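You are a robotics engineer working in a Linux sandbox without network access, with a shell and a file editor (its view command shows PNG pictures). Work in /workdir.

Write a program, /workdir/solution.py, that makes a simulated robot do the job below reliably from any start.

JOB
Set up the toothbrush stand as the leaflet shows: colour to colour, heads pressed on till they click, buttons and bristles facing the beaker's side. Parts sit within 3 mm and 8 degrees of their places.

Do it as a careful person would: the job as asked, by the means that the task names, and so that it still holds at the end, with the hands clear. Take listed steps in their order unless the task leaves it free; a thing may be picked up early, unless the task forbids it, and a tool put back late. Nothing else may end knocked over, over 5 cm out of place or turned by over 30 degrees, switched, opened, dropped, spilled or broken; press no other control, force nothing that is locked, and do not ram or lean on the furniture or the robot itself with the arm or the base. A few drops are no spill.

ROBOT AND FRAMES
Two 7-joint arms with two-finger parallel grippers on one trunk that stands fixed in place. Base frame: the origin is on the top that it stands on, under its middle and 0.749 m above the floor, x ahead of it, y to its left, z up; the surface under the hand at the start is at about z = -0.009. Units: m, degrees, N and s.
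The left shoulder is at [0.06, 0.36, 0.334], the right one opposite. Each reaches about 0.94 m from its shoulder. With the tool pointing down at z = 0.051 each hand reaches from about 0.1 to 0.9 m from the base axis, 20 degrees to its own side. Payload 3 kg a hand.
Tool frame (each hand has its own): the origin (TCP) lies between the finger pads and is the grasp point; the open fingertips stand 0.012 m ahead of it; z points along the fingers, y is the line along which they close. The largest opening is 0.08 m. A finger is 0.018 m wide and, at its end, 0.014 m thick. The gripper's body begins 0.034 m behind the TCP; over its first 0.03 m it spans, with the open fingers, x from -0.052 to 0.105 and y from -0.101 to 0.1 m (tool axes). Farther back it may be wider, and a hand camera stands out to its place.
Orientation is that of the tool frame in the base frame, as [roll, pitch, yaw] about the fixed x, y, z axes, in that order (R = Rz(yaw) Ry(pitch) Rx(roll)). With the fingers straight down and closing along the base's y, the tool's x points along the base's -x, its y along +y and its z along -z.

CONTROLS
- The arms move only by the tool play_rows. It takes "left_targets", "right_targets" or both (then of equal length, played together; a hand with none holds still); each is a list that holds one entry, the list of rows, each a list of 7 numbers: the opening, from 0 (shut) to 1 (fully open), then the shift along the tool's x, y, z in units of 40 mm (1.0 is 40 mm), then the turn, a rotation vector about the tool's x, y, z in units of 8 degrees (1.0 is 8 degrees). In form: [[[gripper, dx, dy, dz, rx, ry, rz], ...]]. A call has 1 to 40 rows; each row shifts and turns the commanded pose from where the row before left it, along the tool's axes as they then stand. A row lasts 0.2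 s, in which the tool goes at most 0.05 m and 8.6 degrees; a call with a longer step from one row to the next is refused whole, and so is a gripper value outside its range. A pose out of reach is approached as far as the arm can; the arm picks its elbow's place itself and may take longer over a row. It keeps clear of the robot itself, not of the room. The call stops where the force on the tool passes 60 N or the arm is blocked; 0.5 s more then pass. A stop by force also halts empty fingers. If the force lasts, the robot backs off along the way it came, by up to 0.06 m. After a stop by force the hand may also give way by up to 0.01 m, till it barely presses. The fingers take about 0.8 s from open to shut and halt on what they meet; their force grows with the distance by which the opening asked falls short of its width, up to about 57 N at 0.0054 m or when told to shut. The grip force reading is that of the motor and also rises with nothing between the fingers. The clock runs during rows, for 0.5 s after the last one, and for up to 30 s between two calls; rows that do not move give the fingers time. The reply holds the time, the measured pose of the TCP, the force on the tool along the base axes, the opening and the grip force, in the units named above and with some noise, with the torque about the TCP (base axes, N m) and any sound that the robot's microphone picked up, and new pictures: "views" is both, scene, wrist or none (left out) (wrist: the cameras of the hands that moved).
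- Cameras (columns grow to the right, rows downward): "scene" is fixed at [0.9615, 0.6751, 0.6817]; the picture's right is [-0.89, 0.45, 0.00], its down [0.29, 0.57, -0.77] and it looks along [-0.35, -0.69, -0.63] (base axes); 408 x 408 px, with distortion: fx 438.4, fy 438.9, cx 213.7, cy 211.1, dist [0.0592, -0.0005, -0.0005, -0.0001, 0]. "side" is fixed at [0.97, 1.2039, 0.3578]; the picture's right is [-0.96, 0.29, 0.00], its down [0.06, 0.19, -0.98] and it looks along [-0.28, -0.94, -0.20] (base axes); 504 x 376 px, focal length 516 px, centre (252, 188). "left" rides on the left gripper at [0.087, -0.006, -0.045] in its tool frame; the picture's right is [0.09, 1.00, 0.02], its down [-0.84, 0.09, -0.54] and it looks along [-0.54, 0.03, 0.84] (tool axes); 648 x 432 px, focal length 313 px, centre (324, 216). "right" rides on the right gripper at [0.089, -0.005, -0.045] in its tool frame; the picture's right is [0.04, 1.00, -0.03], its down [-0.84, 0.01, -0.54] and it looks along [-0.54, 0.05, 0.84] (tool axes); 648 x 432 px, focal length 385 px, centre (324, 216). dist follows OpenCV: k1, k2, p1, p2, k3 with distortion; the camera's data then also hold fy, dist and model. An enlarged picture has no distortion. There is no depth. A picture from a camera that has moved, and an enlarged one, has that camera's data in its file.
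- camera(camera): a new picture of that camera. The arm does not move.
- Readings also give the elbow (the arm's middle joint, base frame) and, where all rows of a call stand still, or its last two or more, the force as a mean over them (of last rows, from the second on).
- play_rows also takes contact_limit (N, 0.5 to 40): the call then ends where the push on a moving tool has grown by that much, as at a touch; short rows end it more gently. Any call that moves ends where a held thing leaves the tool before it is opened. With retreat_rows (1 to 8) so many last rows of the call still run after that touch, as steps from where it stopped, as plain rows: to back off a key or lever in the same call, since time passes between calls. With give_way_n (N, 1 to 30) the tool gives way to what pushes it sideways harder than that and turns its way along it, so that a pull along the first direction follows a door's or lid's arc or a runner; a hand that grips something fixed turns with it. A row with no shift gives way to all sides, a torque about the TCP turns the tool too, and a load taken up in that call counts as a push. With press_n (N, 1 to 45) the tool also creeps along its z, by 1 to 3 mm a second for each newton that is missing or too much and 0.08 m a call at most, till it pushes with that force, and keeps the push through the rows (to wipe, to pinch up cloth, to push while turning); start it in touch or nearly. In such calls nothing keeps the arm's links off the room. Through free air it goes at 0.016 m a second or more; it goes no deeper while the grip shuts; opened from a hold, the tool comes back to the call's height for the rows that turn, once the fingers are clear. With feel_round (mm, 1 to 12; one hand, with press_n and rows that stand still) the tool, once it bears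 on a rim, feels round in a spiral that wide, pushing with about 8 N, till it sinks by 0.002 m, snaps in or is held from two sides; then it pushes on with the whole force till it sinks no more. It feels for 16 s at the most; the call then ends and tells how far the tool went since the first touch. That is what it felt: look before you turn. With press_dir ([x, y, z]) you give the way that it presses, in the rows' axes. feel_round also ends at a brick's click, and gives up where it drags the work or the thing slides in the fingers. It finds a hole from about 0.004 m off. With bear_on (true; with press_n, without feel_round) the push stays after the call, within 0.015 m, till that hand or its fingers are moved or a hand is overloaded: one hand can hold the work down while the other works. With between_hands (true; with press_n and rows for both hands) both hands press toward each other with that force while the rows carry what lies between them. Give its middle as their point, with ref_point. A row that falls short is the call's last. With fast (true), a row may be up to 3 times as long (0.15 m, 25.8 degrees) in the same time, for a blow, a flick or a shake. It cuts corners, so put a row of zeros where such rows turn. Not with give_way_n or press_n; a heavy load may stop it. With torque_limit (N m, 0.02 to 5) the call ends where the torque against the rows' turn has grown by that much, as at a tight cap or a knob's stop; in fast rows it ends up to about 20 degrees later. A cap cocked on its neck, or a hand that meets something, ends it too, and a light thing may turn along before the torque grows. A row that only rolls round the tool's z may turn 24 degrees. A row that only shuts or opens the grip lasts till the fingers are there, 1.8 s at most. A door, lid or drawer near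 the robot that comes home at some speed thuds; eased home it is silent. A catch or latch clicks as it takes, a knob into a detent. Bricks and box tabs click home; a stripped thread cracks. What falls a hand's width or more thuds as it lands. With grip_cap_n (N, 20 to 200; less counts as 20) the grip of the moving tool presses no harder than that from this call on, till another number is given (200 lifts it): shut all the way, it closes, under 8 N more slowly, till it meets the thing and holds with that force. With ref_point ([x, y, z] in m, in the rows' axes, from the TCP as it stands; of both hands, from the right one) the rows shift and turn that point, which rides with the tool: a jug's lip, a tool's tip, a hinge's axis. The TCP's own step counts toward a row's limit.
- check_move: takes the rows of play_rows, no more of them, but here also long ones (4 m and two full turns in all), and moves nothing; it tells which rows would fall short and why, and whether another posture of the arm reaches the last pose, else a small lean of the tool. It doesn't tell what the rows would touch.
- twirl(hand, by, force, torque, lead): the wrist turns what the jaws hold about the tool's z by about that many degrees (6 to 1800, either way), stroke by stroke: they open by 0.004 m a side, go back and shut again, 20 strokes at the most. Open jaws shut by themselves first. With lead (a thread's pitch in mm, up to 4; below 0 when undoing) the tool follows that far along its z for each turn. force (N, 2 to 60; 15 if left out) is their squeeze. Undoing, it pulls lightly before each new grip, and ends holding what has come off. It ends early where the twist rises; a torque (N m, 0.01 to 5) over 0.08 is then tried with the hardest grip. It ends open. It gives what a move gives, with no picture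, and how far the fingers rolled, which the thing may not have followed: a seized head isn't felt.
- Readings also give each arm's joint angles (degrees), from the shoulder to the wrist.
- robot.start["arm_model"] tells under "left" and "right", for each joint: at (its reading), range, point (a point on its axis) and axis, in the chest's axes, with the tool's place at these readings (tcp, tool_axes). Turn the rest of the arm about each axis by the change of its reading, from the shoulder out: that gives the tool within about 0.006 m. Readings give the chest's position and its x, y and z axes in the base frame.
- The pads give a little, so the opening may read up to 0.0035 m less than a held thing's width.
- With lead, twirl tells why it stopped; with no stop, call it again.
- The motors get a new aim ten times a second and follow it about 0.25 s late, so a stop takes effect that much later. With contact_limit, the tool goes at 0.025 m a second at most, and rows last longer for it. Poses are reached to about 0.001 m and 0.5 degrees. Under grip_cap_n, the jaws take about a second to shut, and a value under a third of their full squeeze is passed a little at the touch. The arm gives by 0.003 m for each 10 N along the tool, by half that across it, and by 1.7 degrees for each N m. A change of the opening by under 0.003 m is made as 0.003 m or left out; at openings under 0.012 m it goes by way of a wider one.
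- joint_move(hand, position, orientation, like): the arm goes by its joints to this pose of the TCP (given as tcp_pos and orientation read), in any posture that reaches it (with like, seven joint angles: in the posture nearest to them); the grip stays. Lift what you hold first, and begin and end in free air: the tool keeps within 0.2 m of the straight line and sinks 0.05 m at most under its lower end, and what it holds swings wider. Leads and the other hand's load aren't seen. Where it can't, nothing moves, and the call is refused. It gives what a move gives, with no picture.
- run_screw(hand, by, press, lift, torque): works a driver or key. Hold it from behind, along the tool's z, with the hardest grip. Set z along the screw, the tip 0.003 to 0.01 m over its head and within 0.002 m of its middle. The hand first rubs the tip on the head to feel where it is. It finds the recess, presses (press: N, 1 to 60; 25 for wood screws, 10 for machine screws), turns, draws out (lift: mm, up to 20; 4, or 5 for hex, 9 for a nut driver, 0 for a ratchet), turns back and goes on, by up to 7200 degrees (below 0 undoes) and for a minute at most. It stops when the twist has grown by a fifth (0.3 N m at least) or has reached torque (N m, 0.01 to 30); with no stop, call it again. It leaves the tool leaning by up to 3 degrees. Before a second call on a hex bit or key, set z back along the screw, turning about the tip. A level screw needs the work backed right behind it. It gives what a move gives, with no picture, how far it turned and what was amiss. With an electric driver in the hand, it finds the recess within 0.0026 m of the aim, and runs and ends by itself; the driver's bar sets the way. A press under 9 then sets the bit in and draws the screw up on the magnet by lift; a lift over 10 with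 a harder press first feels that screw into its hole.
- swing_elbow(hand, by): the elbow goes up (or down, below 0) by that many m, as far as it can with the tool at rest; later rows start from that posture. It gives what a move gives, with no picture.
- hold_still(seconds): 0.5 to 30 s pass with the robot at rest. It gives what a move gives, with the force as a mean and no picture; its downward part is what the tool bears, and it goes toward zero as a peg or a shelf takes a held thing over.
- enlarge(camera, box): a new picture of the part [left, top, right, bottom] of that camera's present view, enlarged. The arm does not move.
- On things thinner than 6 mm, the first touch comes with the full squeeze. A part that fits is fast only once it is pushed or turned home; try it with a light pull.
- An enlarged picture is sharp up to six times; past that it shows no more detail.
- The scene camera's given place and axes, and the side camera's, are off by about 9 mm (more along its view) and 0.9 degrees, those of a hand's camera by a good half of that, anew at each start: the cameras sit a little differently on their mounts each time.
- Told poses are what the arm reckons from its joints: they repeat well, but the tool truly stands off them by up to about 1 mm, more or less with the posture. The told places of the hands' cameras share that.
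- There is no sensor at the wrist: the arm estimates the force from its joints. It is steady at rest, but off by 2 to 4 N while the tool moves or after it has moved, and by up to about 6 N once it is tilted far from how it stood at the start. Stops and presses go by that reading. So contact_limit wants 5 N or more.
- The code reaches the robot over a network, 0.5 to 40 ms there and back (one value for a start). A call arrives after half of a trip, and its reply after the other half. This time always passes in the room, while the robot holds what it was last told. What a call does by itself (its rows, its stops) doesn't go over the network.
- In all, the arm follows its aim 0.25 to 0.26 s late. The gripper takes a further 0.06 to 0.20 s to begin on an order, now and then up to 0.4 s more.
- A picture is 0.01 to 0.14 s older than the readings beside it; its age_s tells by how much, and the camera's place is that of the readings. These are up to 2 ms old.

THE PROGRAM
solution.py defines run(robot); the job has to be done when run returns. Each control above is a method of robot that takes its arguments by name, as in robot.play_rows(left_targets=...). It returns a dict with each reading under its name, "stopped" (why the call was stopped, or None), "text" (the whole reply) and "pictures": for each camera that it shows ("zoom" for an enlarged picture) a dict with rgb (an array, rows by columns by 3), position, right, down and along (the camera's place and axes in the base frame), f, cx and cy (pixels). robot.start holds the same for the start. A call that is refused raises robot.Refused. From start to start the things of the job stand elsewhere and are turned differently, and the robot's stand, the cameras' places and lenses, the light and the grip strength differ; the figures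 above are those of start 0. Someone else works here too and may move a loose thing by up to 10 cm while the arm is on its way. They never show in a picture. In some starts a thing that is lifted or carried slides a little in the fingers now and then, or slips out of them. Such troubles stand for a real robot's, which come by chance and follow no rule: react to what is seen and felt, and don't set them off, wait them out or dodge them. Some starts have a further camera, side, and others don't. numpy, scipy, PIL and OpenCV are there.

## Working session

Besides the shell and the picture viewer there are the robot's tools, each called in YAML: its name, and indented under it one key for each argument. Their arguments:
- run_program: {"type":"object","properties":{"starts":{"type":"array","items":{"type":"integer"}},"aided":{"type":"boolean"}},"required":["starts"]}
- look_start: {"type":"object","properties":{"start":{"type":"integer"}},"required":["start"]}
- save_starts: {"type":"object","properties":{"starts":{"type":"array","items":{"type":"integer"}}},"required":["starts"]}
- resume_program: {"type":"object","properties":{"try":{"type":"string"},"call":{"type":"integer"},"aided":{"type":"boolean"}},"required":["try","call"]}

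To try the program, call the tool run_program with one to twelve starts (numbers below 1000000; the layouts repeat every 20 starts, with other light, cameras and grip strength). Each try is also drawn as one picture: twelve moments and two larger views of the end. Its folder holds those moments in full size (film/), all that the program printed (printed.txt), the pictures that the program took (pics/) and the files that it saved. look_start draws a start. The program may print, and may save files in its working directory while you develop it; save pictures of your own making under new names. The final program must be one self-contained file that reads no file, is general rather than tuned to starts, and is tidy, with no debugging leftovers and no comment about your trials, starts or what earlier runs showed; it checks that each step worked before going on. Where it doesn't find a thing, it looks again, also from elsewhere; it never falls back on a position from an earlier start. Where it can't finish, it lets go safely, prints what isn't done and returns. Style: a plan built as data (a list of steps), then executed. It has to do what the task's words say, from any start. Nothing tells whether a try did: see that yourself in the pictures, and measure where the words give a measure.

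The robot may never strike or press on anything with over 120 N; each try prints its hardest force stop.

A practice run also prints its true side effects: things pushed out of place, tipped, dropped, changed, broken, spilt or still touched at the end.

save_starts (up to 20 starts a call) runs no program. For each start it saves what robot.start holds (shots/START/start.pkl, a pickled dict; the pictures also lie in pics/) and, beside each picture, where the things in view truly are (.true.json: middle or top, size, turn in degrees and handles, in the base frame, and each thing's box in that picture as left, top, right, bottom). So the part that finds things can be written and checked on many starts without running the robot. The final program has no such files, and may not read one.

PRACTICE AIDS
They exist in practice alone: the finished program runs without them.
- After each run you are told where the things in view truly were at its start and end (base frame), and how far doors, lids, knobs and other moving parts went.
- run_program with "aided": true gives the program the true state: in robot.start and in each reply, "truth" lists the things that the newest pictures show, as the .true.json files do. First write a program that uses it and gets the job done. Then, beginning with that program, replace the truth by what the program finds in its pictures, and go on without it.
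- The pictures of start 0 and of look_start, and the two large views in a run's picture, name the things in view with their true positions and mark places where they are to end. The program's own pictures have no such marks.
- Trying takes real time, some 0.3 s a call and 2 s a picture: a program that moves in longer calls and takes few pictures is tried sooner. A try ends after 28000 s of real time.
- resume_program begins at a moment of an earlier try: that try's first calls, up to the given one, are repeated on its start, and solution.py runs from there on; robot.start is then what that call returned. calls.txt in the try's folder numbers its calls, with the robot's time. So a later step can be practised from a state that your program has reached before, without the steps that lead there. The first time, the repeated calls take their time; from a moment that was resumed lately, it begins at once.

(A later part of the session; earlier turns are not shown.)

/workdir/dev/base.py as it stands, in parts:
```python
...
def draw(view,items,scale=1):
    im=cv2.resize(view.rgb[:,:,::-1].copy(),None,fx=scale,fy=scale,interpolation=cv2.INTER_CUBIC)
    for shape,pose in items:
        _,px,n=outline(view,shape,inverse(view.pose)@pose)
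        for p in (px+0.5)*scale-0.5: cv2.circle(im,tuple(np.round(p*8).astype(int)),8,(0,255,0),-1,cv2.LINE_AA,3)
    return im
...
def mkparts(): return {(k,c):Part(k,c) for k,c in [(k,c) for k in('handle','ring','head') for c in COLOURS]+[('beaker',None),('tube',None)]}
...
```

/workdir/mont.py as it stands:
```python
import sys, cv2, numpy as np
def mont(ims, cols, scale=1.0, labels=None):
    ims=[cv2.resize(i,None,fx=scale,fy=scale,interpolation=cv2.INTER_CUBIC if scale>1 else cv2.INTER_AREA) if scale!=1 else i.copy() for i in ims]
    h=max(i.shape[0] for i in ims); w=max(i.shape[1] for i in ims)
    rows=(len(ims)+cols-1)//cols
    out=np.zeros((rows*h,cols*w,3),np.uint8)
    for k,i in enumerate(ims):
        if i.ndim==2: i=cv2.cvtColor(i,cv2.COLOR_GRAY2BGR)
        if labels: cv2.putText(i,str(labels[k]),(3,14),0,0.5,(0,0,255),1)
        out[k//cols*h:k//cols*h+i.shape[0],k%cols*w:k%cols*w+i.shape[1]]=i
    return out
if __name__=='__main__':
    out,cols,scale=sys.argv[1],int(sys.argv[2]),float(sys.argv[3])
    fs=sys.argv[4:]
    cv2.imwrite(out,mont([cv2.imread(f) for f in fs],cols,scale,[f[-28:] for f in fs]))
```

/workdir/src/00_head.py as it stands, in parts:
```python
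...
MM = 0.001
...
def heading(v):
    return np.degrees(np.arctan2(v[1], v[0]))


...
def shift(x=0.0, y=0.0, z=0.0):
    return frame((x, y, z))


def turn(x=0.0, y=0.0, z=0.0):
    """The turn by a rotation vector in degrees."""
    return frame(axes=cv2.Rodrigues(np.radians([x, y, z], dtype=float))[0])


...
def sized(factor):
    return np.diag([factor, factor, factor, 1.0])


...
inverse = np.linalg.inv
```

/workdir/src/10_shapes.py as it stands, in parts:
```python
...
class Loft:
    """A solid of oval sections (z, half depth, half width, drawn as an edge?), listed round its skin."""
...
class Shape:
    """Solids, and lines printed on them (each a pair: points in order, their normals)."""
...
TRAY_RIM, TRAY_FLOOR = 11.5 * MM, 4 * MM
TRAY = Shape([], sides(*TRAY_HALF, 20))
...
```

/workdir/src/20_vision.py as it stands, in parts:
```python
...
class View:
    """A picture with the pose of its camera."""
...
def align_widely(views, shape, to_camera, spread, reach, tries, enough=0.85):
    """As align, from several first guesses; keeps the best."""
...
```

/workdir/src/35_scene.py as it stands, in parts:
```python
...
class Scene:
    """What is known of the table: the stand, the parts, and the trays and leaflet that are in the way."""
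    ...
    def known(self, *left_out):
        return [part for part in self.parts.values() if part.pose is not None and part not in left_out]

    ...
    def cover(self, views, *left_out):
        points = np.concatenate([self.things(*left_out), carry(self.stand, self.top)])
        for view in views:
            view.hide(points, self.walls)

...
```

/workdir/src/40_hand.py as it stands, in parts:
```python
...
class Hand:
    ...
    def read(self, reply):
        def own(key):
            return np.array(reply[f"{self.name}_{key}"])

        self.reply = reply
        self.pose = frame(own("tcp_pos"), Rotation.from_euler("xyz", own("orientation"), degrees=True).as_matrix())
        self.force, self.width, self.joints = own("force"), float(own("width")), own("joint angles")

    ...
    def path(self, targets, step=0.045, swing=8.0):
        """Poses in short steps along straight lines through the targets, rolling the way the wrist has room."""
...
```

```bash
cd /workdir && cat dev/base.py; ls runs/012_start20 runs/012_start20/pics | head -20; grep -v "^\[[0-9]* p[0-9]*\]   [a-z]* [(0-9].* [01].[0-9]*$" runs/012_start22/log.txt | grep -v "closer\|   head\|   ring\|   tube" | cut -c1-170 | head -230
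```

```text
import glob,pickle,sys,time,json,os
sys.path.insert(0,'/workdir')
from mont import mont
for _f in sorted(glob.glob('/workdir/src/*.py')): exec(compile(open(_f).read(),_f,'exec'))
np.set_printoptions(precision=2,suppress=True,linewidth=170)
def draw(view,items,scale=1):
    im=cv2.resize(view.rgb[:,:,::-1].copy(),None,fx=scale,fy=scale,interpolation=cv2.INTER_CUBIC)
    for shape,pose in items:
        _,px,n=outline(view,shape,inverse(view.pose)@pose)
        for p in (px+0.5)*scale-0.5: cv2.circle(im,tuple(np.round(p*8).astype(int)),8,(0,255,0),-1,cv2.LINE_AA,3)
    return im
NOTES=[]
def note(*a): NOTES.append(' '.join(str(x) for x in a))
def mkparts(): return {(k,c):Part(k,c) for k,c in [(k,c) for k in('handle','ring','head') for c in COLOURS]+[('beaker',None),('tube',None)]}
def mkview(l,c=np.eye(4),w=.08): return View(l['pic'],c,[carry(l['pose'],corners_of(b+np.array([[-1],[1]])*MM)) for b in hand_boxes(w)[:6]])
NAMES={'handle':'toothbrush handle','ring':'marker ring','head':'brush head','beaker':'rinsing beaker','tube':'travel toothpaste'}
def errors(S,T):
    o=[]
    for (k,c),p in S.parts.items():
        ts=[t for t in T if t['name']==NAMES[k]]
        if p.pose is None: o.append(f'{p} MISSING'); continue
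        m=S.middle(p)+(p.pose[:3,0]*1.5*S.scale if k=='head' else 0)
        t=ts[COLOURS.index(c)] if k in('handle','ring') and len(ts)==4 else min(ts,key=lambda t:np.linalg.norm(m-t['centre']))
        e=(m-t['centre'])*1e3; y=wrap(heading(p.pose[:3,1])-t['yaw'],180 if k=='tube' else 360) if k in('handle','head','tube') else 0
        if np.abs(e).max()>2.2 or abs(y)>8 or abs(p.tilt()-t['tilt'])>5: o.append(f'{p} {e} yaw {y:.0f} tilt {p.tilt():.0f}/{t["tilt"]}')
    return o
runs/012_start20:
calls.txt
data.pkl
film
film.png
log.txt
pics
printed.txt
solution.py

runs/012_start20/pics:
000_left.json
000_left.png
000_right.json
000_right.png
000_scene.json
000_scene.png
000_side.json
000_side.png
002_zoom.json
[0 p0] STEP measure_stand None None 0 0.0 0.0
[20 p7] calibration [5] 0.33 [] [570.4  12.3  22.6]
[39 p12] calibration [5, 5] 0.32 [np.float64(0.022500000000000003)] [570.3  12.1  22.6]
[42 p12] calibration [5, 5] 0.33 [np.float64(0.022500000000000003), np.float64(0.0222)] [570.3  12.1  22.4]
[42 p12] tray 0.8777792453765869 0.9282700421940928
[42 p12] tray 0.7800948023796082 0.8877551020408163
[42 p12] STEP survey None None 0 38.5 65.2
[54 p16] tray 0.941260039806366 0.7906091370558376
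[54 p16] tray 0.8322679996490479 0.8505434782608695
[77 p30] tray 0.9804816246032715 0.81875
[77 p30] tray 0.941844642162323 0.7916152897657214
[85 p38] STEP fit handle teal 0 125.7 105.0
[89 p39] look handle (teal) 0.90 0.94 [-1.3 -0.5  0.5] [-0.3 -0.2  1.1]
[90 p39] pick handle (teal) right 0.9 [ 616.4 -335.1  125.4] [0. 0. 7.] open 29.5
[93 p39] gripped 20.7 of 21.7 0.0
[96 p40] in hand 0.77 [-1.4  0.1  0.7] [-0.2  0.5 -0.4] w 20.7
[96 p40]   stand 1.00 [-0.1 -0.2 -0. ]
[98 p40]   lowered [-0.1  0.8 -0.5] [-0.6 -0.1  2.9]
[101 p41] look handle (teal) 0.85 0.97 [-0.2 -0.6  0.5] [-0.2 -0.2 -0.1]
[101 p41] misfit handle (teal) [-0.3  0.2  0. ] 0.3 0.3
[101 p41] STEP fit handle orange 0 131.8 156.4
[104 p42] look handle (orange) 0.94 1.16 [-0.5 -0.2  0.8] [-0.  -0.2  1.7]
[105 p42] pick handle (orange) right 1.5 [ 574.8 -252.3  125.7] [  0.    0.  -20.5] open 32.8
[108 p42] gripped 24.1 of 25.0 0.0
[111 p43] in hand 0.89 [-1.5  0.4  1. ] [ 0.3  0.3 -1.9] w 24.1
[111 p43]   stand 1.00 [ 0.   0.1 -0. ]
[113 p43]   lowered [ 1.2  0.9 -0.4] [-0.7 -0.5  1.4]
[116 p44] look handle (orange) 0.89 1.14 [-3.  -1.1  0.2] [-0.1  0.5  2.8]
[116 p44] misfit handle (orange) [-1.9  0.1 -0.2] 2.5 0.5
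[116 p44] STEP fit handle purple 0 131.8 180.4
[120 p45] look handle (purple) 0.94 0.92 [1.1 0.1 0.2] [-0.2 -0.1  0.2]
[121 p45] pick handle (purple) right 1.3 [ 524.7 -233.3  125.7] [  -0.   -0. -164.] open 29.5
[124 p45] gripped 20.7 of 21.7 0.0
[127 p46] in hand 0.76 [-1.2  0.3  0.7] [-0.   0.3 -1.3] w 20.7
[127 p46]   stand 0.99 [-0.1 -0.5 -0. ]
[129 p46]   lowered [ 0.6  0.5 -0.1] [-0.8 -0.3  2.6]
[132 p47] look handle (purple) 0.81 0.90 [-0.1 -1.1  0.3] [-0.3 -0.2 -0.6]
[132 p47] misfit handle (purple) [ 0.4 -0.6  0.2] -0.8 0.3
[132 p47] STEP fit handle yellow 0 131.8 208.1
[136 p48] look handle (yellow) 0.91 1.13 [ 0.9 -0.   0.1] [-0.1 -0.1 -2.1]
[137 p48] pick handle (yellow) right 1.7 [ 528.5 -386.9  126. ] [  0.   0. 161.] open 29.5
[140 p48] gripped 20.4 of 21.7 0.0
[143 p49] in hand 0.81 [-0.8  0.3  1. ] [0.2 0.2 1. ] w 20.4
[143 p49]   stand 0.98 [-0.1 -0.1 -0. ]
[145 p49]   lowered [-0.4  0.5 -0.2] [ 0.2 -0.1  1.4]
[148 p50] look handle (yellow) 0.84 1.08 [ 0.3 -0.3  0.8] [ 0.1 -0.2  0.7]
[148 p50] misfit handle (yellow) [-0.2  0.2  0.5] 0.6 0.2
[148 p50] STEP inspect handle None 0 131.8 232.4
[155 p52] inspect handle (teal) 0.87 [0.6 0.8 0.3] [ 0.3 -0.3 -0.7]
[155 p52] inspect handle (orange) 0.88 [ 1.4 -0.  -0.3] [-0.1 -1.1 -2.6]
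[155 p52] inspect handle (purple) 0.83 [-0.3  0.7 -1. ] [ 0.1 -0.3  0.7]
[155 p52] inspect handle (yellow) 0.84 [-0.5  1.1 -0.9] [-0.1 -0.   0.5]
[155 p52] STEP fit ring teal 0 248.7 237.8
[159 p53] look ring (teal) 1.00 1.22 [-1.1  0.3  1.4] [-0.  -0.3  0. ]
[160 p53] pick ring (teal) left 3.2 [436.  308.4  11.5] [-43.6  14.2 138.3] open 29.2
[163 p53] gripped 20.4 of 22.2 0.0
[166 p54] in hand 0.86 [-0.4 -0.  -0.7] [-0.2 -1.1 -0. ] w 20.4
[166 p54]   handle 0.87 [-0.2  0.6  0.4]
[168 p54]   lowered [ 1.6 -0.5 -0.9] [ 0.4 -0.3  1.3]
[171 p55] look ring (teal) 1.00 1.20 [-1.8 -0.   0.8] [0.  0.1 0.2]
[171 p55] misfit ring (teal) [-0.2 -0.4 -0.1] 0.2 0.1
[171 p55] STEP fit ring orange 0 282.6 237.8
[178 p56] look ring (orange) 0.99 1.07 [-0.1  0.2 -0.3] [ 0.4 -0.4 -0. ]
[179 p56] pick ring (orange) left 1.6 [646.9 424.3   7.9] [ -14.3   -5.7 -136. ] open 29.0
[182 p56] gripped 21.1 of 22.0 0.0
[185 p57] in hand 0.88 [ 0.1 -0.3 -0.2] [-0.4 -0.6  0. ] w 21.1
[185 p57]   handle 0.81 [-0.1  0.1  0.6]
[187 p57]   lowered [-0.1 -0.1 -0.1] [0.3 0.2 1.5]
[190 p58] look ring (orange) 0.97 1.05 [-0.2 -0.3 -0.3] [ 0.3 -0.3 -0.1]
[190 p58] misfit ring (orange) [-0.3 -0.4 -0.4] 2.2 0.4
[190 p58] STEP fit ring purple 0 309.9 237.8
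[193 p59] look ring (purple) 0.98 1.22 [-0.2  0.2  0.4] [-0.1  1.4 -0. ]
[194 p59] pick ring (purple) left 2.1 [580.  261.5  12.4] [  4.   23.8 -18.6] open 29.2
[197 p59] gripped 20.9 of 22.3 0.0
[200 p60] in hand 0.93 [-0.4  0.3 -0.3] [ 0.2  0.7 -0. ] w 20.9
[200 p60]   handle 0.92 [-0.   1.   0.5]
[202 p60]   lowered [ 0.7 -0.4 -0.3] [ 1.4 -0.3  2.2]
[205 p61] look ring (purple) 0.99 1.06 [-0.5  0.2  0.4] [0.1 0.  0. ]
[205 p61] misfit ring (purple) [ 0.3 -0.1  0.1] -0.6 0.1
[205 p61] STEP fit ring yellow 0 336.1 237.8
[208 p62] look ring (yellow) 0.99 1.15 [ 0.8  0.5 -1.5] [ 0.1 -0.4 -0. ]
[209 p62] pick ring (yellow) left 2.0 [549.9 354.   12.7] [ -34.1   -4.8 -160.6] open 29.2
[212 p62] gripped 0.0 of 0.0 0.0
[215 p63] in hand 0.70 [-2.1 -0.2 -0.7] [-0.5  7.2  0. ] w 0.0
      TRUTH off by 322: marker ring [0.55, 0.363, 0.0] 139.0 0
      TRUTH off by 8: travel toothpaste [0.439, 0.21, 0.063] -143.0 0
      TRUTH off by 44: brush head [0.555, 0.267, 0.004] 165.0 87
      TRUTH off by 13: brush head [0.532, 0.26, 0.033] 129.0 0
      TRUTH off by 51: brush head [0.487, 0.255, 0.003] 2.0 91
      TRUTH off by 69: brush head [0.44, 0.373, 0.007] 49.0 105
[215 p63]   handle 0.87 [ 0.1  0.8 -0.3]
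[217 p63]   lowered [-0.3  0.1 22. ] [0.3 0.  0.8]
[218 p63]   lowered [-0.1  0.1 21.9] [ 0.1 -0.6 -0.3]
[220 p64] in hand 0.78 [ 0.9  0.  -0.5] [-0.3  0.7  0. ] w 0.0
[220 p64]   handle 0.87 [ 0.1 -0.3 -0. ]
[222 p64]   lowered [-0.3 -0.3 23. ] [1.4 0.4 2.4]
[223 p64]   lowered [-0.4 -0.2 22.8] [ 0.6  0.  -0.2]
[225 p65] in hand 0.63 [ 1.8 -0.7 -0.7] [-0.7  3.8  0. ] w 0.0
[225 p65]   handle 0.89 [-0.   0.2  0.1]
[227 p65]   lowered [ 1.8 -1.  22.4] [ 0.1 -0.3  0.6]
[228 p65]   lowered [ 1.8 -0.8 22.4] [ 0.4 -0.3  1. ]
[230 p66] in hand 0.51 [ 0.8 -0.1 -0.6] [-0.2 -0.3  0. ] w 0.0
[230 p66]   handle 0.86 [ 0.3 -0.4 -0. ]
[232 p66]   lowered [-1.  -0.5 23.2] [-0.5 -0.6  1.8]
[233 p66]   lowered [-1.1 -0.4 23.2] [-1.5 -0.9  0.4]
[235 p67] in hand 0.49 [ 1.2 -0.4 -0.6] [ 0.2 -0.  -0. ] w 0.0
[235 p67]   handle 0.87 [-0.1  0.1 -0. ]
[237 p67]   lowered [ 0.2  1.1 23.1] [-1.9 -1.5  0.5]
[238 p67]   lowered [ 0.3  1.1 23.1] [ 0.4 -0.9  0. ]
[240 p68] in hand 0.47 [ 0.6  0.  -0. ] [ 0.1  0.2 -0. ] w 0.0
[240 p68]   handle 0.86 [-0.  -0.2 -0.1]
[242 p68]   lowered [ 0.2 -2.2 22.6] [0.5 0.5 0.6]
[243 p68]   lowered [ 0.7 -2.4 22.6] [0.1 1.  0.6]
[244 p68] SETBACK the ring (yellow) does not go into its place
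[245 p68] STEP fit ring yellow 1 395.2 237.8
[257 p72] lost head (teal)
[257 p72] lost head (orange)
[257 p72] lost head (purple)
[257 p72] lost head (yellow)
[263 p76] look ring (yellow) 0.96 1.21 [-0.7 -0.6  1.5] [ 0.6 -0.5  0. ]
[264 p76] pick ring (yellow) left 1.4 [549.9 363.8  12.3] [ 0.  12.  -0.5] open 29.3
[267 p76] SETBACK something is in the way of the ring (yellow)
[268 p76] STEP fit ring yellow 2 430.1 237.8
[271 p77] look ring (yellow) 0.92 1.22 [-0.2 -0.2  0.4] [ 0.6 -0.1  0. ]
[272 p77] pick ring (yellow) left 1.4 [549.7 363.5  12.8] [ 0.  12.  -0.5] open 29.3
[275 p77] SETBACK something is in the way of the ring (yellow)
[276 p77] STEP fit ring yellow 3 439.9 237.8
[279 p78] look ring (yellow) 0.91 1.22 [-0.1  0.2  0.2] [0.1 0.5 0. ]
[280 p78] pick ring (yellow) left 1.4 [549.7 363.6  12.9] [ 0.  12.  -0.5] open 29.3
[283 p78] SETBACK something is in the way of the ring (yellow)
[284 p78] STEP fit ring yellow 4 449.6 237.8
[287 p79] look ring (yellow) 0.93 1.21 [ 0.2 -0.  -0. ] [0.7 0.2 0. ]
[288 p79] pick ring (yellow) left 1.4 [549.9 363.5  12.9] [ 0.  12.  -0.5] open 29.3
[291 p79] SETBACK something is in the way of the ring (yellow)
[292 p79] STEP fit ring yellow 5 459.3 237.8
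[295 p80] look ring (yellow) 0.93 1.21 [-0.6  0.3  0.2] [0.6 2.8 0. ]
[296 p80] pick ring (yellow) left 1.4 [549.6 363.8  13.1] [ 0.  12.  -0.4] open 29.3
[299 p80] SETBACK something is in the way of the ring (yellow)
[300 p80] STEP fit ring yellow 6 469.3 237.8
[303 p81] look ring (yellow) 0.92 1.22 [-0.   0.1 -0.2] [ 0.8  2.7 -0. ]
[304 p81] pick ring (yellow) left 1.4 [549.8 363.7  12.8] [ 0.  12.  -0.4] open 29.3
[307 p81] SETBACK something is in the way of the ring (yellow)
[308 p81] STEP fit ring yellow 7 479.0 237.8
[311 p82] look ring (yellow) 0.95 1.22 [-0.7 -0.   0.1] [0.4 1.  0. ]
[312 p82] pick ring (yellow) left 1.4 [549.1 363.7  12.9] [ 0.  12.  -0.4] open 29.3
[315 p82] SETBACK something is in the way of the ring (yellow)
[316 p82] STEP fit ring yellow 8 488.8 237.8
[319 p83] look ring (yellow) 0.93 1.22 [ 0.1 -0.  -0. ] [0.6 0.2 0. ]
[320 p83] pick ring (yellow) left 1.4 [549.2 363.6  12.9] [ 0.  12.  -0.4] open 29.3
[323 p83] SETBACK something is in the way of the ring (yellow)
[324 p83] STEP fit head teal 0 498.3 237.8
[389 p107] SETBACK the head (yellow) is not found
[389 p107] STEP fit head teal 1 595.7 614.0
[394 p108] look head (teal) 0.92 0.40 [0.1 0.1 0.2] [-0.1 -0.1 -0.2]
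[395 p108] pick head (teal) left 2.2 [530.8 259.9  50.7] [  -0.    -0.  -126.3] open 25.9
[398 p108] gripped 6.9 of 8.2 0.0
[401 p109] in hand 0.91 [ 0.1 -0.   0.8] [-0.4 -0.6 -0. ] w 6.9
[401 p109]   handle 0.85 [-0.7 -0.8 -0.1]
[403 p109]   lowered [ 1.1 -0.3 13.2] [ 0.3 -0.3 -1.7]
[405 p109] heard snap
[406 p109]   pressed 33 snap [ 0.2  0.1 -0.3]
[409 p110] look head (teal) 0.90 0.53 [0.4 0.6 0.4] [ 0.6 -0.4 -1.8]
[409 p110] misfit head (teal) [0.7 0.6 0.1] -1.6 0.7
[409 p110] STEP fit head orange 0 653.0 621.3
[461 p129] SETBACK the head (yellow) is not found
[461 p129] STEP fit head orange 1 720.9 741.2
[461 p129] Traceback (most recent call last):
  File "solution.py", line 1592, in run
    try: _run(r)
         ~~~~^^^
  File "solution.py", line 1543, in run
    undone = job.execute(PLAN)
  File "solution.py", line 1531, in execute
    getattr(self, step.action)(step, attempts[step])
    ~~~~~~~~~~~~~~~~~~~~~~~~~~^^^^^^^^^^^^^^^^^^^^^^
  File "solution.py", line 1444, in fit
    return self.make_ready(part)
           ~~~~~~~~~~~~~~~^^^^^^
  File "solution.py", line 1470, in make_ready
    near = itertools.chain([part] * lying, (other for other in near if self.planner.grasp(part, goals, without=other)), near)
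                           ~~~~~~~^~~~~~~
TypeError: can't multiply sequence by non-int of type 'numpy.bool'

[461 p129] END cpu 76 ['ring (yellow)', 'head (orange)', 'head (purple)', 'head (yellow)', 'beaker', 'tube']
```

```bash
cd /workdir && sed -n 204,216p runs/012_start22/calls.txt | cut -c1-300; sed -n 262,270p runs/012_start22/calls.txt | cut -c1-300; grep -v "^\[[0-9]* p[0-9]*\]   [a-z]* [(0-9].* [01].[0-9]*$" runs/012_start25/log.txt | grep -v "closer\|   head\|   ring\|   tube" | cut -c1-170 | head -70; sed -n 308,335p runs/012_start20/calls.txt | cut -c1-300
```

```text
204 336.1 s play_rows
205 336.1 s enlarge
206 336.5 s check_move
207 342.2 s play_rows
208 342.2 s enlarge
209 342.6 s check_move
210 344.1 s play_rows
211 346.6 s play_rows
212 347.6 s play_rows
213 349.2 s play_rows
214 352.7 s play_rows
215 352.8 s enlarge
216 354.9 s play_rows
262 422.4 s play_rows
263 422.4 s enlarge
264 422.7 s check_move
265 424.3 s play_rows
266 427.0 s play_rows
267 428.2 s play_rows
268 430.1 s play_rows
269 430.4 s check_move
270 432.4 s play_rows
[0 p0] STEP measure_stand None None 0 0.0 0.0
[20 p7] calibration [5] 0.32 [] [520.9 111.6  25.6]
[39 p12] calibration [5, 5] 0.31 [np.float64(0.0261)] [521.4 111.3  26.1]
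[42 p12] calibration [5, 5] 0.31 [np.float64(0.0261), np.float64(0.0268)] [521.4 111.3  26.4]
[42 p12] tray 0.7457898259162903 0.7800829875518672
[42 p12] tray 0.656970202922821 0.8851351351351351
[42 p12] STEP survey None None 0 37.6 64.2
[54 p16] tray 0.7281156182289124 0.7836538461538461
[54 p16] tray 0.619113028049469 0.8735632183908046
[73 p26] tray 0.8404061198234558 0.9
[73 p26] tray 0.7515857815742493 0.7619589977220956
[86 p39] STEP fit handle teal 0 121.4 101.9
[89 p40] look handle (teal) 0.85 1.13 [-0.5  0.4  0.6] [ 0.  -0.1  1.4]
      TRUTH off by 111: marker ring [0.396, 0.468, 0.007] -66.0 0
[90 p40] pick handle (teal) left 1.6 [ 468.8 -172.5  119.6] [ 0.   0.  13.5] open 31.2
[93 p40] gripped 22.0 of 23.5 0.0
[96 p41] in hand 0.85 [-2.1  0.1  2.2] [-0.6  0.5  4.5] w 22.0
[96 p41]   stand 0.96 [ 0.5  0.1 -0. ]
[98 p41]   lowered [ 0.4 -0.8 -1.1] [-0.3  0.1  0.3]
[101 p42] look handle (teal) 0.86 1.17 [-1.5 -0.5  0.7] [-0.3  0.5 -2.5]
[101 p42] misfit handle (teal) [-1.1 -1.2 -0.4] -2.4 0.6
[101 p42] STEP fit handle orange 0 151.1 101.9
[107 p43] look handle (orange) 0.92 1.11 [ 0.9 -0.1  0.7] [-0.1 -0.1  0.2]
[108 p43] pick handle (orange) left 1.8 [ 522.5 -178.2  119.7] [  0.    0.  141.5] open 28.4
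[111 p43] gripped 19.5 of 20.7 0.0
[114 p44] in hand 0.79 [-1.6 -0.1  1.5] [-0.1  0.2  1.5] w 19.5
[114 p44]   stand 0.98 [-0.3 -0.7 -0. ]
[116 p44]   lowered [ 1.  -1.2 -0.2] [-1.4 -0.4 -0.3]
[119 p45] look handle (orange) 0.92 0.87 [-0.2 -0.5  0.8] [-0.7  0.1 -1.7]
[119 p45] misfit handle (orange) [ 0.8 -1.6  0.6] -1.6 0.7
[119 p45] STEP fit handle purple 0 180.4 101.9
[126 p46] look handle (purple) 0.89 0.86 [-0.1  0.5 -0.5] [ 0.  -0.   4.4]
[127 p46] pick handle (purple) left 2.7 [ 440.8 -253.8  118.6] [  0.    0.  -45.6] open 28.6
[130 p46] gripped 19.8 of 20.9 0.0
[133 p47] in hand 0.82 [ 0.  -0.2  0.7] [ 0.2 -0.   0.1] w 19.5
[133 p47]   stand 0.85 [-0.3  0.1 -0. ]
[135 p47]   lowered [ 0.3 -0.6  0. ] [-0.1  1.1  1.2]
[138 p48] look handle (purple) 0.94 0.89 [-0.4  0.8  0.8] [-0.1 -0.1 -2.4]
[138 p48] misfit handle (purple) [0.  0.2 0.8] -2.4 0.2
[138 p48] STEP fit handle yellow 0 203.2 101.9
[160 p49] look handle (yellow) 0.92 0.91 [-0.1  1.5  0.4] [ 0.1 -0.1 -2. ]
[161 p49] pick handle (yellow) left 4.0 [ 545.7 -230.5  119.8] [  -0.    -0.  -113.1] open 28.6
[164 p49] gripped 19.8 of 21.6 0.0
[167 p50] in hand 0.86 [-1.  -0.4  1.8] [-0.8  0.3  1.4] w 19.8
[167 p50]   stand 0.93 [ 0.5  0.7 -0. ]
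[169 p50]   lowered [ 0.6  0.3 -0.3] [0.3 0.6 0. ]
[172 p51] look handle (yellow) 0.88 1.18 [-0.5 -0.1  0.7] [0.3 0.  1.7]
[172 p51] misfit handle (yellow) [0.1 0.2 0.4] 1.5 0.3
[172 p51] STEP inspect handle None 0 229.6 101.9
[179 p53] inspect handle (teal) 0.83 [-2.8 -1.8 -2.2] [ 0.  -0.3  3.4]
[179 p53] inspect handle (orange) 0.81 [-0.6  1.5 -1.2] [ 0.7 -0.1  1.1]
[179 p53] inspect handle (purple) 0.87 [-2.   0.  -2.4] [0.1 0.2 1.9]
[179 p53] inspect handle (yellow) 0.85 [-0.8 -0.7 -0.9] [-0.2  0.   1.4]
[179 p53] STEP fit ring teal 0 242.2 101.9
[196 p58] resync [ 151.1    0.7 -216.2] [ 0.  -0.2 -0.1] [  43.9  -85.2  -48.8  173.7  -71.7   62.5 -136.6]
[196 p58] SETBACK the left arm fell short
[196 p58] STEP fit ring teal 1 269.8 101.9
[204 p58] Traceback (most recent call last):
  File "solution.py", line 1592, in run
    try: _run(r)
         ~~~~^^^
  File "solution.py", line 1543, in run
    undone = job.execute(PLAN)
  File "solution.py", line 1531, in execute
    getattr(self, step.action)(step, attempts[step])
    ~~~~~~~~~~~~~~~~~~~~~~~~~~^^^^^^^^^^^^^^^^^^^^^^
  File "solution.py", line 1444, in fit
    return self.make_ready(part)
           ~~~~~~~~~~~~~~~^^^^^^
  File "solution.py", line 1470, in make_ready
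308 443.0 s check_move
309 446.4 s play_rows
310 446.4 s enlarge
311 447.6 s check_move
312 447.6 s check_move
313 447.6 s check_move
314 447.7 s check_move
315 447.7 s check_move
316 447.8 s check_move
317 447.8 s check_move
318 447.8 s check_move
319 447.9 s check_move
320 447.9 s check_move
321 448.0 s check_move
322 448.0 s check_move
323 448.0 s check_move
324 448.1 s check_move
325 448.1 s check_move
326 448.1 s check_move
327 448.2 s check_move
328 448.2 s check_move
329 448.3 s check_move
330 448.3 s check_move
331 448.3 s check_move
332 448.4 s check_move
333 448.4 s check_move
334 448.4 s camera
335 448.5 s camera
```

```bash
cd /workdir && cat >> dev/base.py <<'EOF'
def load(run):
    D=pickle.load(open(f'/workdir/runs/{run}/data.pkl','rb')); fs=sorted(glob.glob(f'/workdir/runs/{run}/pics/*_zoom.png'),key=lambda f:int(os.path.basename(f).split('_')[0]))
    for v,f in zip(D['views'],fs): v['file']=f
    return D
def getview(D,n):
    v=[v for v in D['views'] if v['n']==n][0]
    t=v['told']; pic=dict(rgb=cv2.imread(v['file'])[:,:,::-1].copy(),position=t[:3,3],right=t[:3,0],down=t[:3,1],along=t[:3,2],f=v['f'],cx=v['centre'][0]+.5,cy=v['centre'][1]+.5)
    V=View(pic,v['cor'],v['fingers']); V.info=v; return V
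def getscene(D,n):
    v=[v for v in D['views'] if v['n']==n][0]
    S=Scene.__new__(Scene); vars(S).update(D['scene']); S.parts=mkparts()
    for k,(p,s,h) in v['parts'].items(): S.parts[k].pose,S.parts[k].seated,S.parts[k].hue=p,s,h
    if v['stand'] is not None: S.stand=v['stand']
    return S
def overlay(D,n,S=None):
    V=getview(D,n); S=S or getscene(D,n)
    im=draw(V,[(p.shape,p.pose@sized(S.scale)) for p in S.known()]+[(TRAY,t) for t in S.trays])
    cv2.putText(im,str(n),(5,20),0,.7,(0,0,255),2); return im
def sheet(ims,cols,out='/tmp/o.png',w=640):
    ims=[cv2.resize(i,(w,w*i.shape[0]//i.shape[1]),interpolation=cv2.INTER_AREA) for i in ims]
    h=max(i.shape[0] for i in ims); ims=[cv2.copyMakeBorder(i,0,h-i.shape[0],0,0,0) for i in ims]
    ims+=[0*ims[0]]*(-len(ims)%cols)
    cv2.imwrite(out,np.vstack([np.hstack(ims[i:i+cols]) for i in range(0,len(ims),cols)]))
EOF
cat > /tmp/a.py <<'EOF'
exec(open('dev/base.py').read())
D=load('012_start22')
sheet([overlay(D,n) for n in (53,59,62,76,69,71)],2)
for n in (53,56,59,60,61,62,63):
    print(n,[(t['name'][-4:],t['centre'],t['tilt']) for t in getview(D,n).info['truth'] if t['name'] in('brush head','travel toothpaste')])
EOF
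python3 /tmp/a.py
```

```text
53 [('aste', [0.435, 0.202, 0.063], 0), ('head', [0.534, 0.212, 0.033], 0), ('head', [0.532, 0.248, 0.033], 0), ('head', [0.502, 0.293, 0.033], 0), ('head', [0.492, 0.336, 0.033], 0)]
56 [('aste', [0.435, 0.202, 0.063], 0), ('head', [0.534, 0.212, 0.033], 0), ('head', [0.532, 0.248, 0.033], 0), ('head', [0.502, 0.293, 0.033], 0), ('head', [0.492, 0.336, 0.033], 0)]
59 [('aste', [0.435, 0.202, 0.063], 0), ('head', [0.534, 0.212, 0.033], 0), ('head', [0.532, 0.248, 0.033], 0), ('head', [0.502, 0.293, 0.033], 0), ('head', [0.492, 0.336, 0.033], 0)]
60 [('aste', [0.435, 0.202, 0.063], 0), ('head', [0.534, 0.212, 0.033], 0), ('head', [0.532, 0.248, 0.033], 0), ('head', [0.502, 0.293, 0.033], 0), ('head', [0.492, 0.336, 0.033], 0)]
61 [('aste', [0.435, 0.202, 0.063], 0), ('head', [0.534, 0.212, 0.033], 0), ('head', [0.532, 0.248, 0.033], 0), ('head', [0.502, 0.293, 0.033], 0), ('head', [0.492, 0.336, 0.033], 0)]
62 [('aste', [0.435, 0.202, 0.063], 0), ('head', [0.534, 0.212, 0.033], 0), ('head', [0.532, 0.248, 0.033], 0), ('head', [0.502, 0.293, 0.033], 0), ('head', [0.492, 0.336, 0.033], 0)]
63 [('aste', [0.439, 0.21, 0.063], 0), ('head', [0.555, 0.267, 0.004], 87), ('head', [0.532, 0.26, 0.033], 0), ('head', [0.487, 0.255, 0.003], 91), ('head', [0.44, 0.373, 0.007], 105)]
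```

View /tmp/o.png

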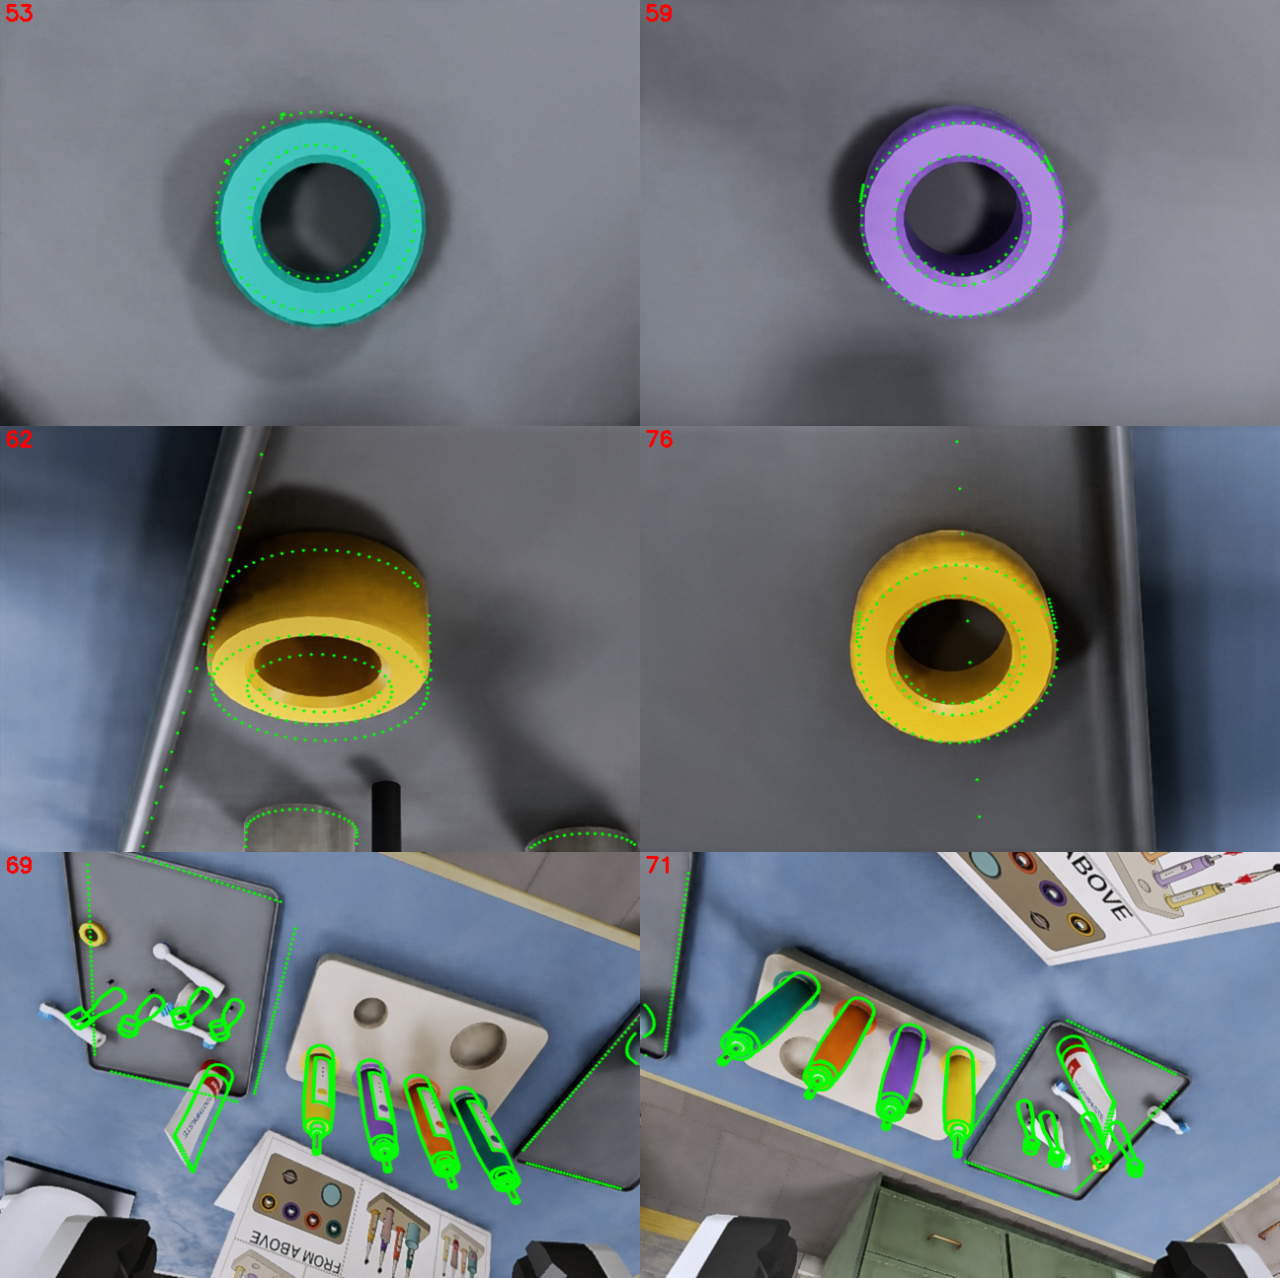

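```bash
cd /workdir && cat > /tmp/a.py <<'EOF'
exec(open('dev/base.py').read())
D=load('012_start20')
ims=[]
for n in (43,46,47,78):
    V=getview(D,n); S=getscene(D,n); p=S.parts[V.info['load']]
    im=draw(V,[(p.shape,V.info['pose']@V.info['held']@sized(S.scale))],2); ims.append(im[:,300:1000])
sheet(ims,4,w=450)
print(V.rgb.shape,[t for t in D['start'] if 'tray' in t['name']],[ (t[:3,3],heading(t[:3,0]),np.linalg.norm(t[:3,:3],axis=0)*[250,200,1]*1e3) for t in S.trays],S.table)
D=load('012_start22');S=getscene(D,62)
print([t for t in D['start'] if 'tray' in t['name']],[ (t[:3,3]*1e3,heading(t[:3,0]),np.linalg.norm(t[:3,:3],axis=0)*[250,200,1]*1e3) for t in S.trays],S.table)
EOF
python3 /tmp/a.py
```

```text
(432, 648, 3) [{'name': 'brush head tray', 'centre': [0.555, 0.262, -0.001], 'size': [0.213, 0.265, 0.016], 'yaw': 87.0, 'tilt': 0, 'foot_top_z': [-0.009, 0.007]}] [(array([0.56, 0.26, 0.  ]), np.float64(177.0874991112545), array([261.4 , 209.11,   1.  ])), (array([ 0.56, -0.27,  0.  ]), np.float64(175.1764434428839), array([241.93, 191.8 ,   1.  ]))] -0.008482002821829926
[{'name': 'handle tray', 'centre': [0.609, -0.301, -0.003], 'size': [0.202, 0.259, 0.012], 'yaw': 96.0, 'tilt': 0, 'foot_top_z': [-0.008, 0.003]}] [(array([522.15, 264.13,   3.61]), np.float64(7.585716668209799), array([247.64, 193.85,   1.  ])), (array([ 611.53, -301.97,    3.61]), np.float64(5.711072365013302), array([252.09, 198.45,   1.  ]))] -0.00788687655265672
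```

View /tmp/o.png

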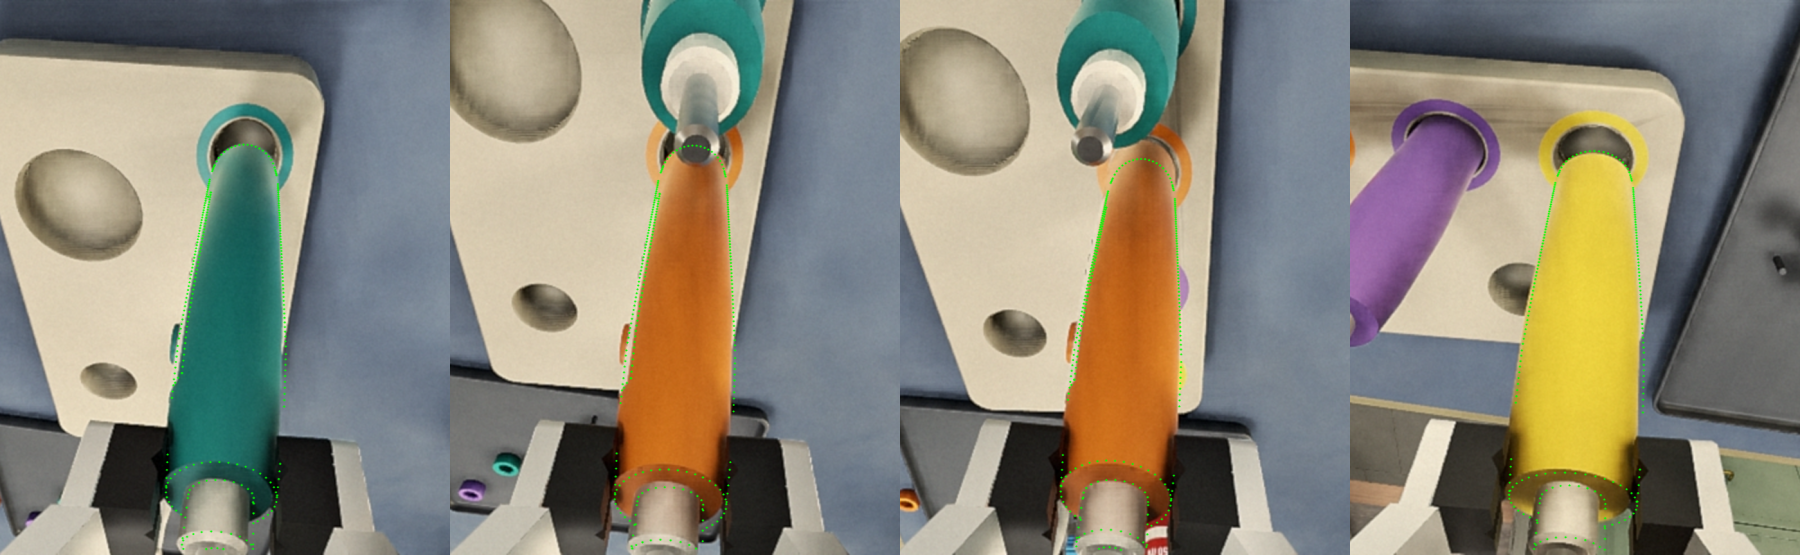

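```bash
cd /workdir && cat > /tmp/a.py <<'EOF'
exec(open('dev/base.py').read())
def rods(r):
    L=[]
    for a,h,l in((0,125,80),(90,100,105),(180,125,80),(270,100,105)):
        L.append(Loft([(-l,r,r,0),(l,r,r,0)],turn(z=a)@shift(h,0,-r)@turn(x=90)))
    s=Shape(L,pitch=5); s.height=5; return s
for run in('012_start20','012_start22','012_start25'):
    D=load(run); S=getscene(D,45)
    T={t['name']:t for v in D['views'][:40] for t in v['truth'] if 'tray' in t['name']}
    full=[v['n'] for v in D['views'][12:40] if v['f']<450]
    print(run,full,[(t['name'],t['size'],t['foot_top_z']) for t in T.values()],round(S.table*1e3,1),S.scale)
    for ns in(full[:4],full[4:8]):
        views=[getview(D,n) for n in ns]
        c=np.mean([v.pose[:3,3] for v in views],0); t=min(T.values(),key=lambda t:abs(t['centre'][1]-c[1]))
        for cover in(0,1):
          if cover: S.cover(views)
          for shape,dz in((TRAY,0),(TRAY,-.002),(rods(2.1),0)):
            pose=shift(*t['centre'][:2],S.table+TRAY_RIM+dz)@turn(z=t['yaw']-90)
            tray=lambda x: pose @ shift(x[0], x[1]) @ turn(z=x[2]) @ np.diag([MM * (1 + x[3]), MM * (1 + x[4]), MM, 1])
            x,share,_=align_widely(views,shape,lambda x,v:inverse(v.pose)@tray(x),[0.01, 0.01, 4, 0.06, 0.06], 0.012, 4, 0.75)
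            print('  ',x[:2]*1e3,'%.1f'%x[2],np.array([250*(1+x[3])-t['size'][1]*1e3,200*(1+x[4])-t['size'][0]*1e3]),'%.2f'%share,end=' |')
          print()
D=load('012_start25')
for v in D['views']:
    r=[t['centre'] for t in v['truth'] if 'ring' in t['name']]
    if v['n'] in(1,2,23,26,40,54): print(v['n'],r)
sheet([overlay(D,n,getscene(D,40)) for n in (23,24,25,26)],2)
EOF
python3 /tmp/a.py; grep -n "ring" runs/012_start25/log.txt | sed -n 10,60p | cut -c1-100
```

```text
012_start20 [13, 14, 15, 16, 30, 31, 32, 33] [('handle tray', [0.194, 0.245, 0.012], [-0.009, 0.003]), ('brush head tray', [0.213, 0.265, 0.016], [-0.009, 0.007])] -8.5 0.0010668864817848166
   [ 0.32 -0.27] 0.2 [-4.4  -4.92] 0.74 |   [ 0.97 -0.03] 0.2 [-2.61 -2.57] 0.84 |   [ 0.79 -0.05] 0.2 [-6.83 -7.1 ] 0.78 |
   [ 0.34 -0.27] 0.2 [-4.46 -4.97] 0.82 |   [ 0.98 -0.04] 0.2 [-2.71 -2.61] 0.94 |   [ 0.79 -0.04] 0.2 [-6.88 -7.11] 0.88 |
   [ 1.68 -0.67] 0.2 [-3.34 -5.46] 0.82 |   [ 1.7  -0.86] 0.2 [-2.59 -3.24] 0.95 |   [ 1.57 -0.76] 0.2 [-7.12 -7.97] 0.94 |
   [ 1.68 -0.64] 0.2 [-3.33 -5.41] 0.86 |   [ 1.7  -0.85] 0.2 [-2.59 -3.24] 0.99 |   [ 1.56 -0.76] 0.2 [-7.12 -7.96] 0.98 |
012_start22 [13, 14, 15, 16, 27, 28, 29, 30, 40] [('handle tray', [0.202, 0.259, 0.012], [-0.008, 0.003]), ('brush head tray', [0.197, 0.252, 0.015], [-0.008, 0.007])] -7.9 0.0010812348485920013
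   [-0.05 -1.2 ] -0.2 [-4.37 -3.8 ] 0.82 |   [ 0.62 -1.04] -0.2 [-2.25 -2.49] 0.85 |   [ 0.42 -1.09] -0.2 [-6.97 -7.59] 0.76 |
   [-0.05 -1.18] -0.2 [-4.39 -3.86] 0.92 |   [ 0.6  -1.05] -0.2 [-2.28 -2.62] 0.95 |   [ 0.43 -1.11] -0.2 [-6.94 -7.67] 0.86 |
   [ 0.9 -0.2] -0.5 [-4.77 -5.16] 0.82 |   [ 1.3 -0.3] -0.4 [-3.34 -2.72] 0.96 |   [ 1.19 -0.29] -0.4 [-7.49 -7.1 ] 0.94 |
   [ 0.9  -0.22] -0.5 [-4.77 -5.26] 0.84 |   [ 1.31 -0.3 ] -0.4 [-3.35 -2.76] 1.00 |   [ 1.19 -0.31] -0.4 [-7.5  -7.14] 0.98 |
012_start25 [13, 14, 15, 16, 23, 24, 25, 26] [('handle tray', [0.194, 0.25, 0.011], [-0.002, 0.009]), ('brush head tray', [0.22, 0.247, 0.016], [-0.002, 0.014])] -1.4 0.000992601984579368
   [ 0.47 -0.44] 0.5 [-4.78 -3.9 ] 0.80 |   [ 0.93 -0.34] 0.5 [-3.5  -2.39] 0.86 |   [ 0.81 -0.52] 0.5 [-7.23 -6.61] 0.84 |
   [ 0.46 -0.44] 0.5 [-4.71 -3.89] 0.87 |   [ 0.91 -0.33] 0.5 [-3.51 -2.38] 0.95 |   [ 0.79 -0.52] 0.5 [-7.22 -6.6 ] 0.92 |
   [0.62 1.01] 0.1 [-4.52 -5.62] 0.88 |   [0.77 0.57] 0.1 [-3.69 -2.81] 0.95 |   [0.6  0.57] 0.1 [-8.08 -7.58] 0.92 |
   [0.62 1.01] 0.2 [-4.52 -5.62] 0.93 |   [0.77 0.54] 0.1 [-3.69 -2.93] 1.00 |   [0.6  0.55] 0.1 [-8.08 -7.64] 0.97 |
1 [[0.42, 0.359, 0.007], [0.638, 0.345, 0.003], [0.623, 0.516, 0.003], [0.396, 0.468, 0.007]]
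2 [[0.42, 0.359, 0.007], [0.638, 0.345, 0.003], [0.623, 0.516, 0.003], [0.396, 0.468, 0.007]]
23 [[0.42, 0.359, 0.007], [0.638, 0.345, 0.003], [0.623, 0.516, 0.003], [0.396, 0.468, 0.007]]
26 [[0.42, 0.359, 0.007], [0.638, 0.345, 0.003], [0.623, 0.516, 0.003], [0.396, 0.468, 0.007]]
40 [[0.42, 0.359, 0.007], [0.638, 0.345, 0.003], [0.623, 0.516, 0.003], [0.396, 0.468, 0.007]]
54 [[0.42, 0.359, 0.007], [0.638, 0.345, 0.003], [0.623, 0.516, 0.003], [0.396, 0.468, 0.007]]
45:[57 p19]   ring (yellow) 1.19 0.55 [485.5  24.7  20.7] 0.98
47:[58 p20]   ring (yellow) 1.06 0.55 [481.2  65.2  37.7] -0.12
49:[59 p21]   ring (yellow) 0.95 0.53 [487.9   3.1  35.5] -0.13
51:[60 p22]   ring (yellow) 0.87 0.32 [565.2  64.9  25.1] 1.0
52:[60 p22]   ring (yellow) 0.79 0.29 [550.8  64.6  26.1] 0.99
64:[77 p30]   ring (teal) 1.02 0.91 [420.1 359.9   2. ] 1.0
66:[78 p31]   ring (orange) 1.23 0.85 [637.  345.2  -1.6] 1.0
68:[79 p32]   ring (purple) 1.10 0.92 [623.  516.5  -1.7] 1.0
70:[80 p33]   ring (yellow) 1.13 0.80 [395.3 467.9   1.5] 1.0
72:[81 p34]   ring (yellow) 0.37 0.27 [692.9 201.5   2.7] 0.98
73:[81 p34]   ring (yellow) 0.96 0.63 [394.  466.4   9.3] -0.01
75:[82 p35]   ring (yellow) 0.82 0.44 [476.8 208.3  37. ] -0.03
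77:[83 p36]   ring (yellow) 0.78 0.49 [484.5 103.1  39.8] -0.12
79:[84 p37]   ring (yellow) 0.70 0.47 [488.7 211.2  37.3] -0.23
81:[85 p38]   ring (yellow) 0.67 0.46 [477.5 141.4  27.2] 0.99
85:      TRUTH off by 111: marker ring [0.396, 0.468, 0.007] -66.0 0
125:[179 p53] STEP fit ring teal 0 242.2 101.9
126:[191 p57]   ring (yellow) 1.24 0.81 [395.  468.1   1.3] 1.0
130:[196 p58] STEP fit ring teal 1 269.8 101.9
148:[204 p58] END cpu 29 ['ring (teal)', 'ring (orange)', 'ring (purple)', 'ring (yellow)', 'head (t
```

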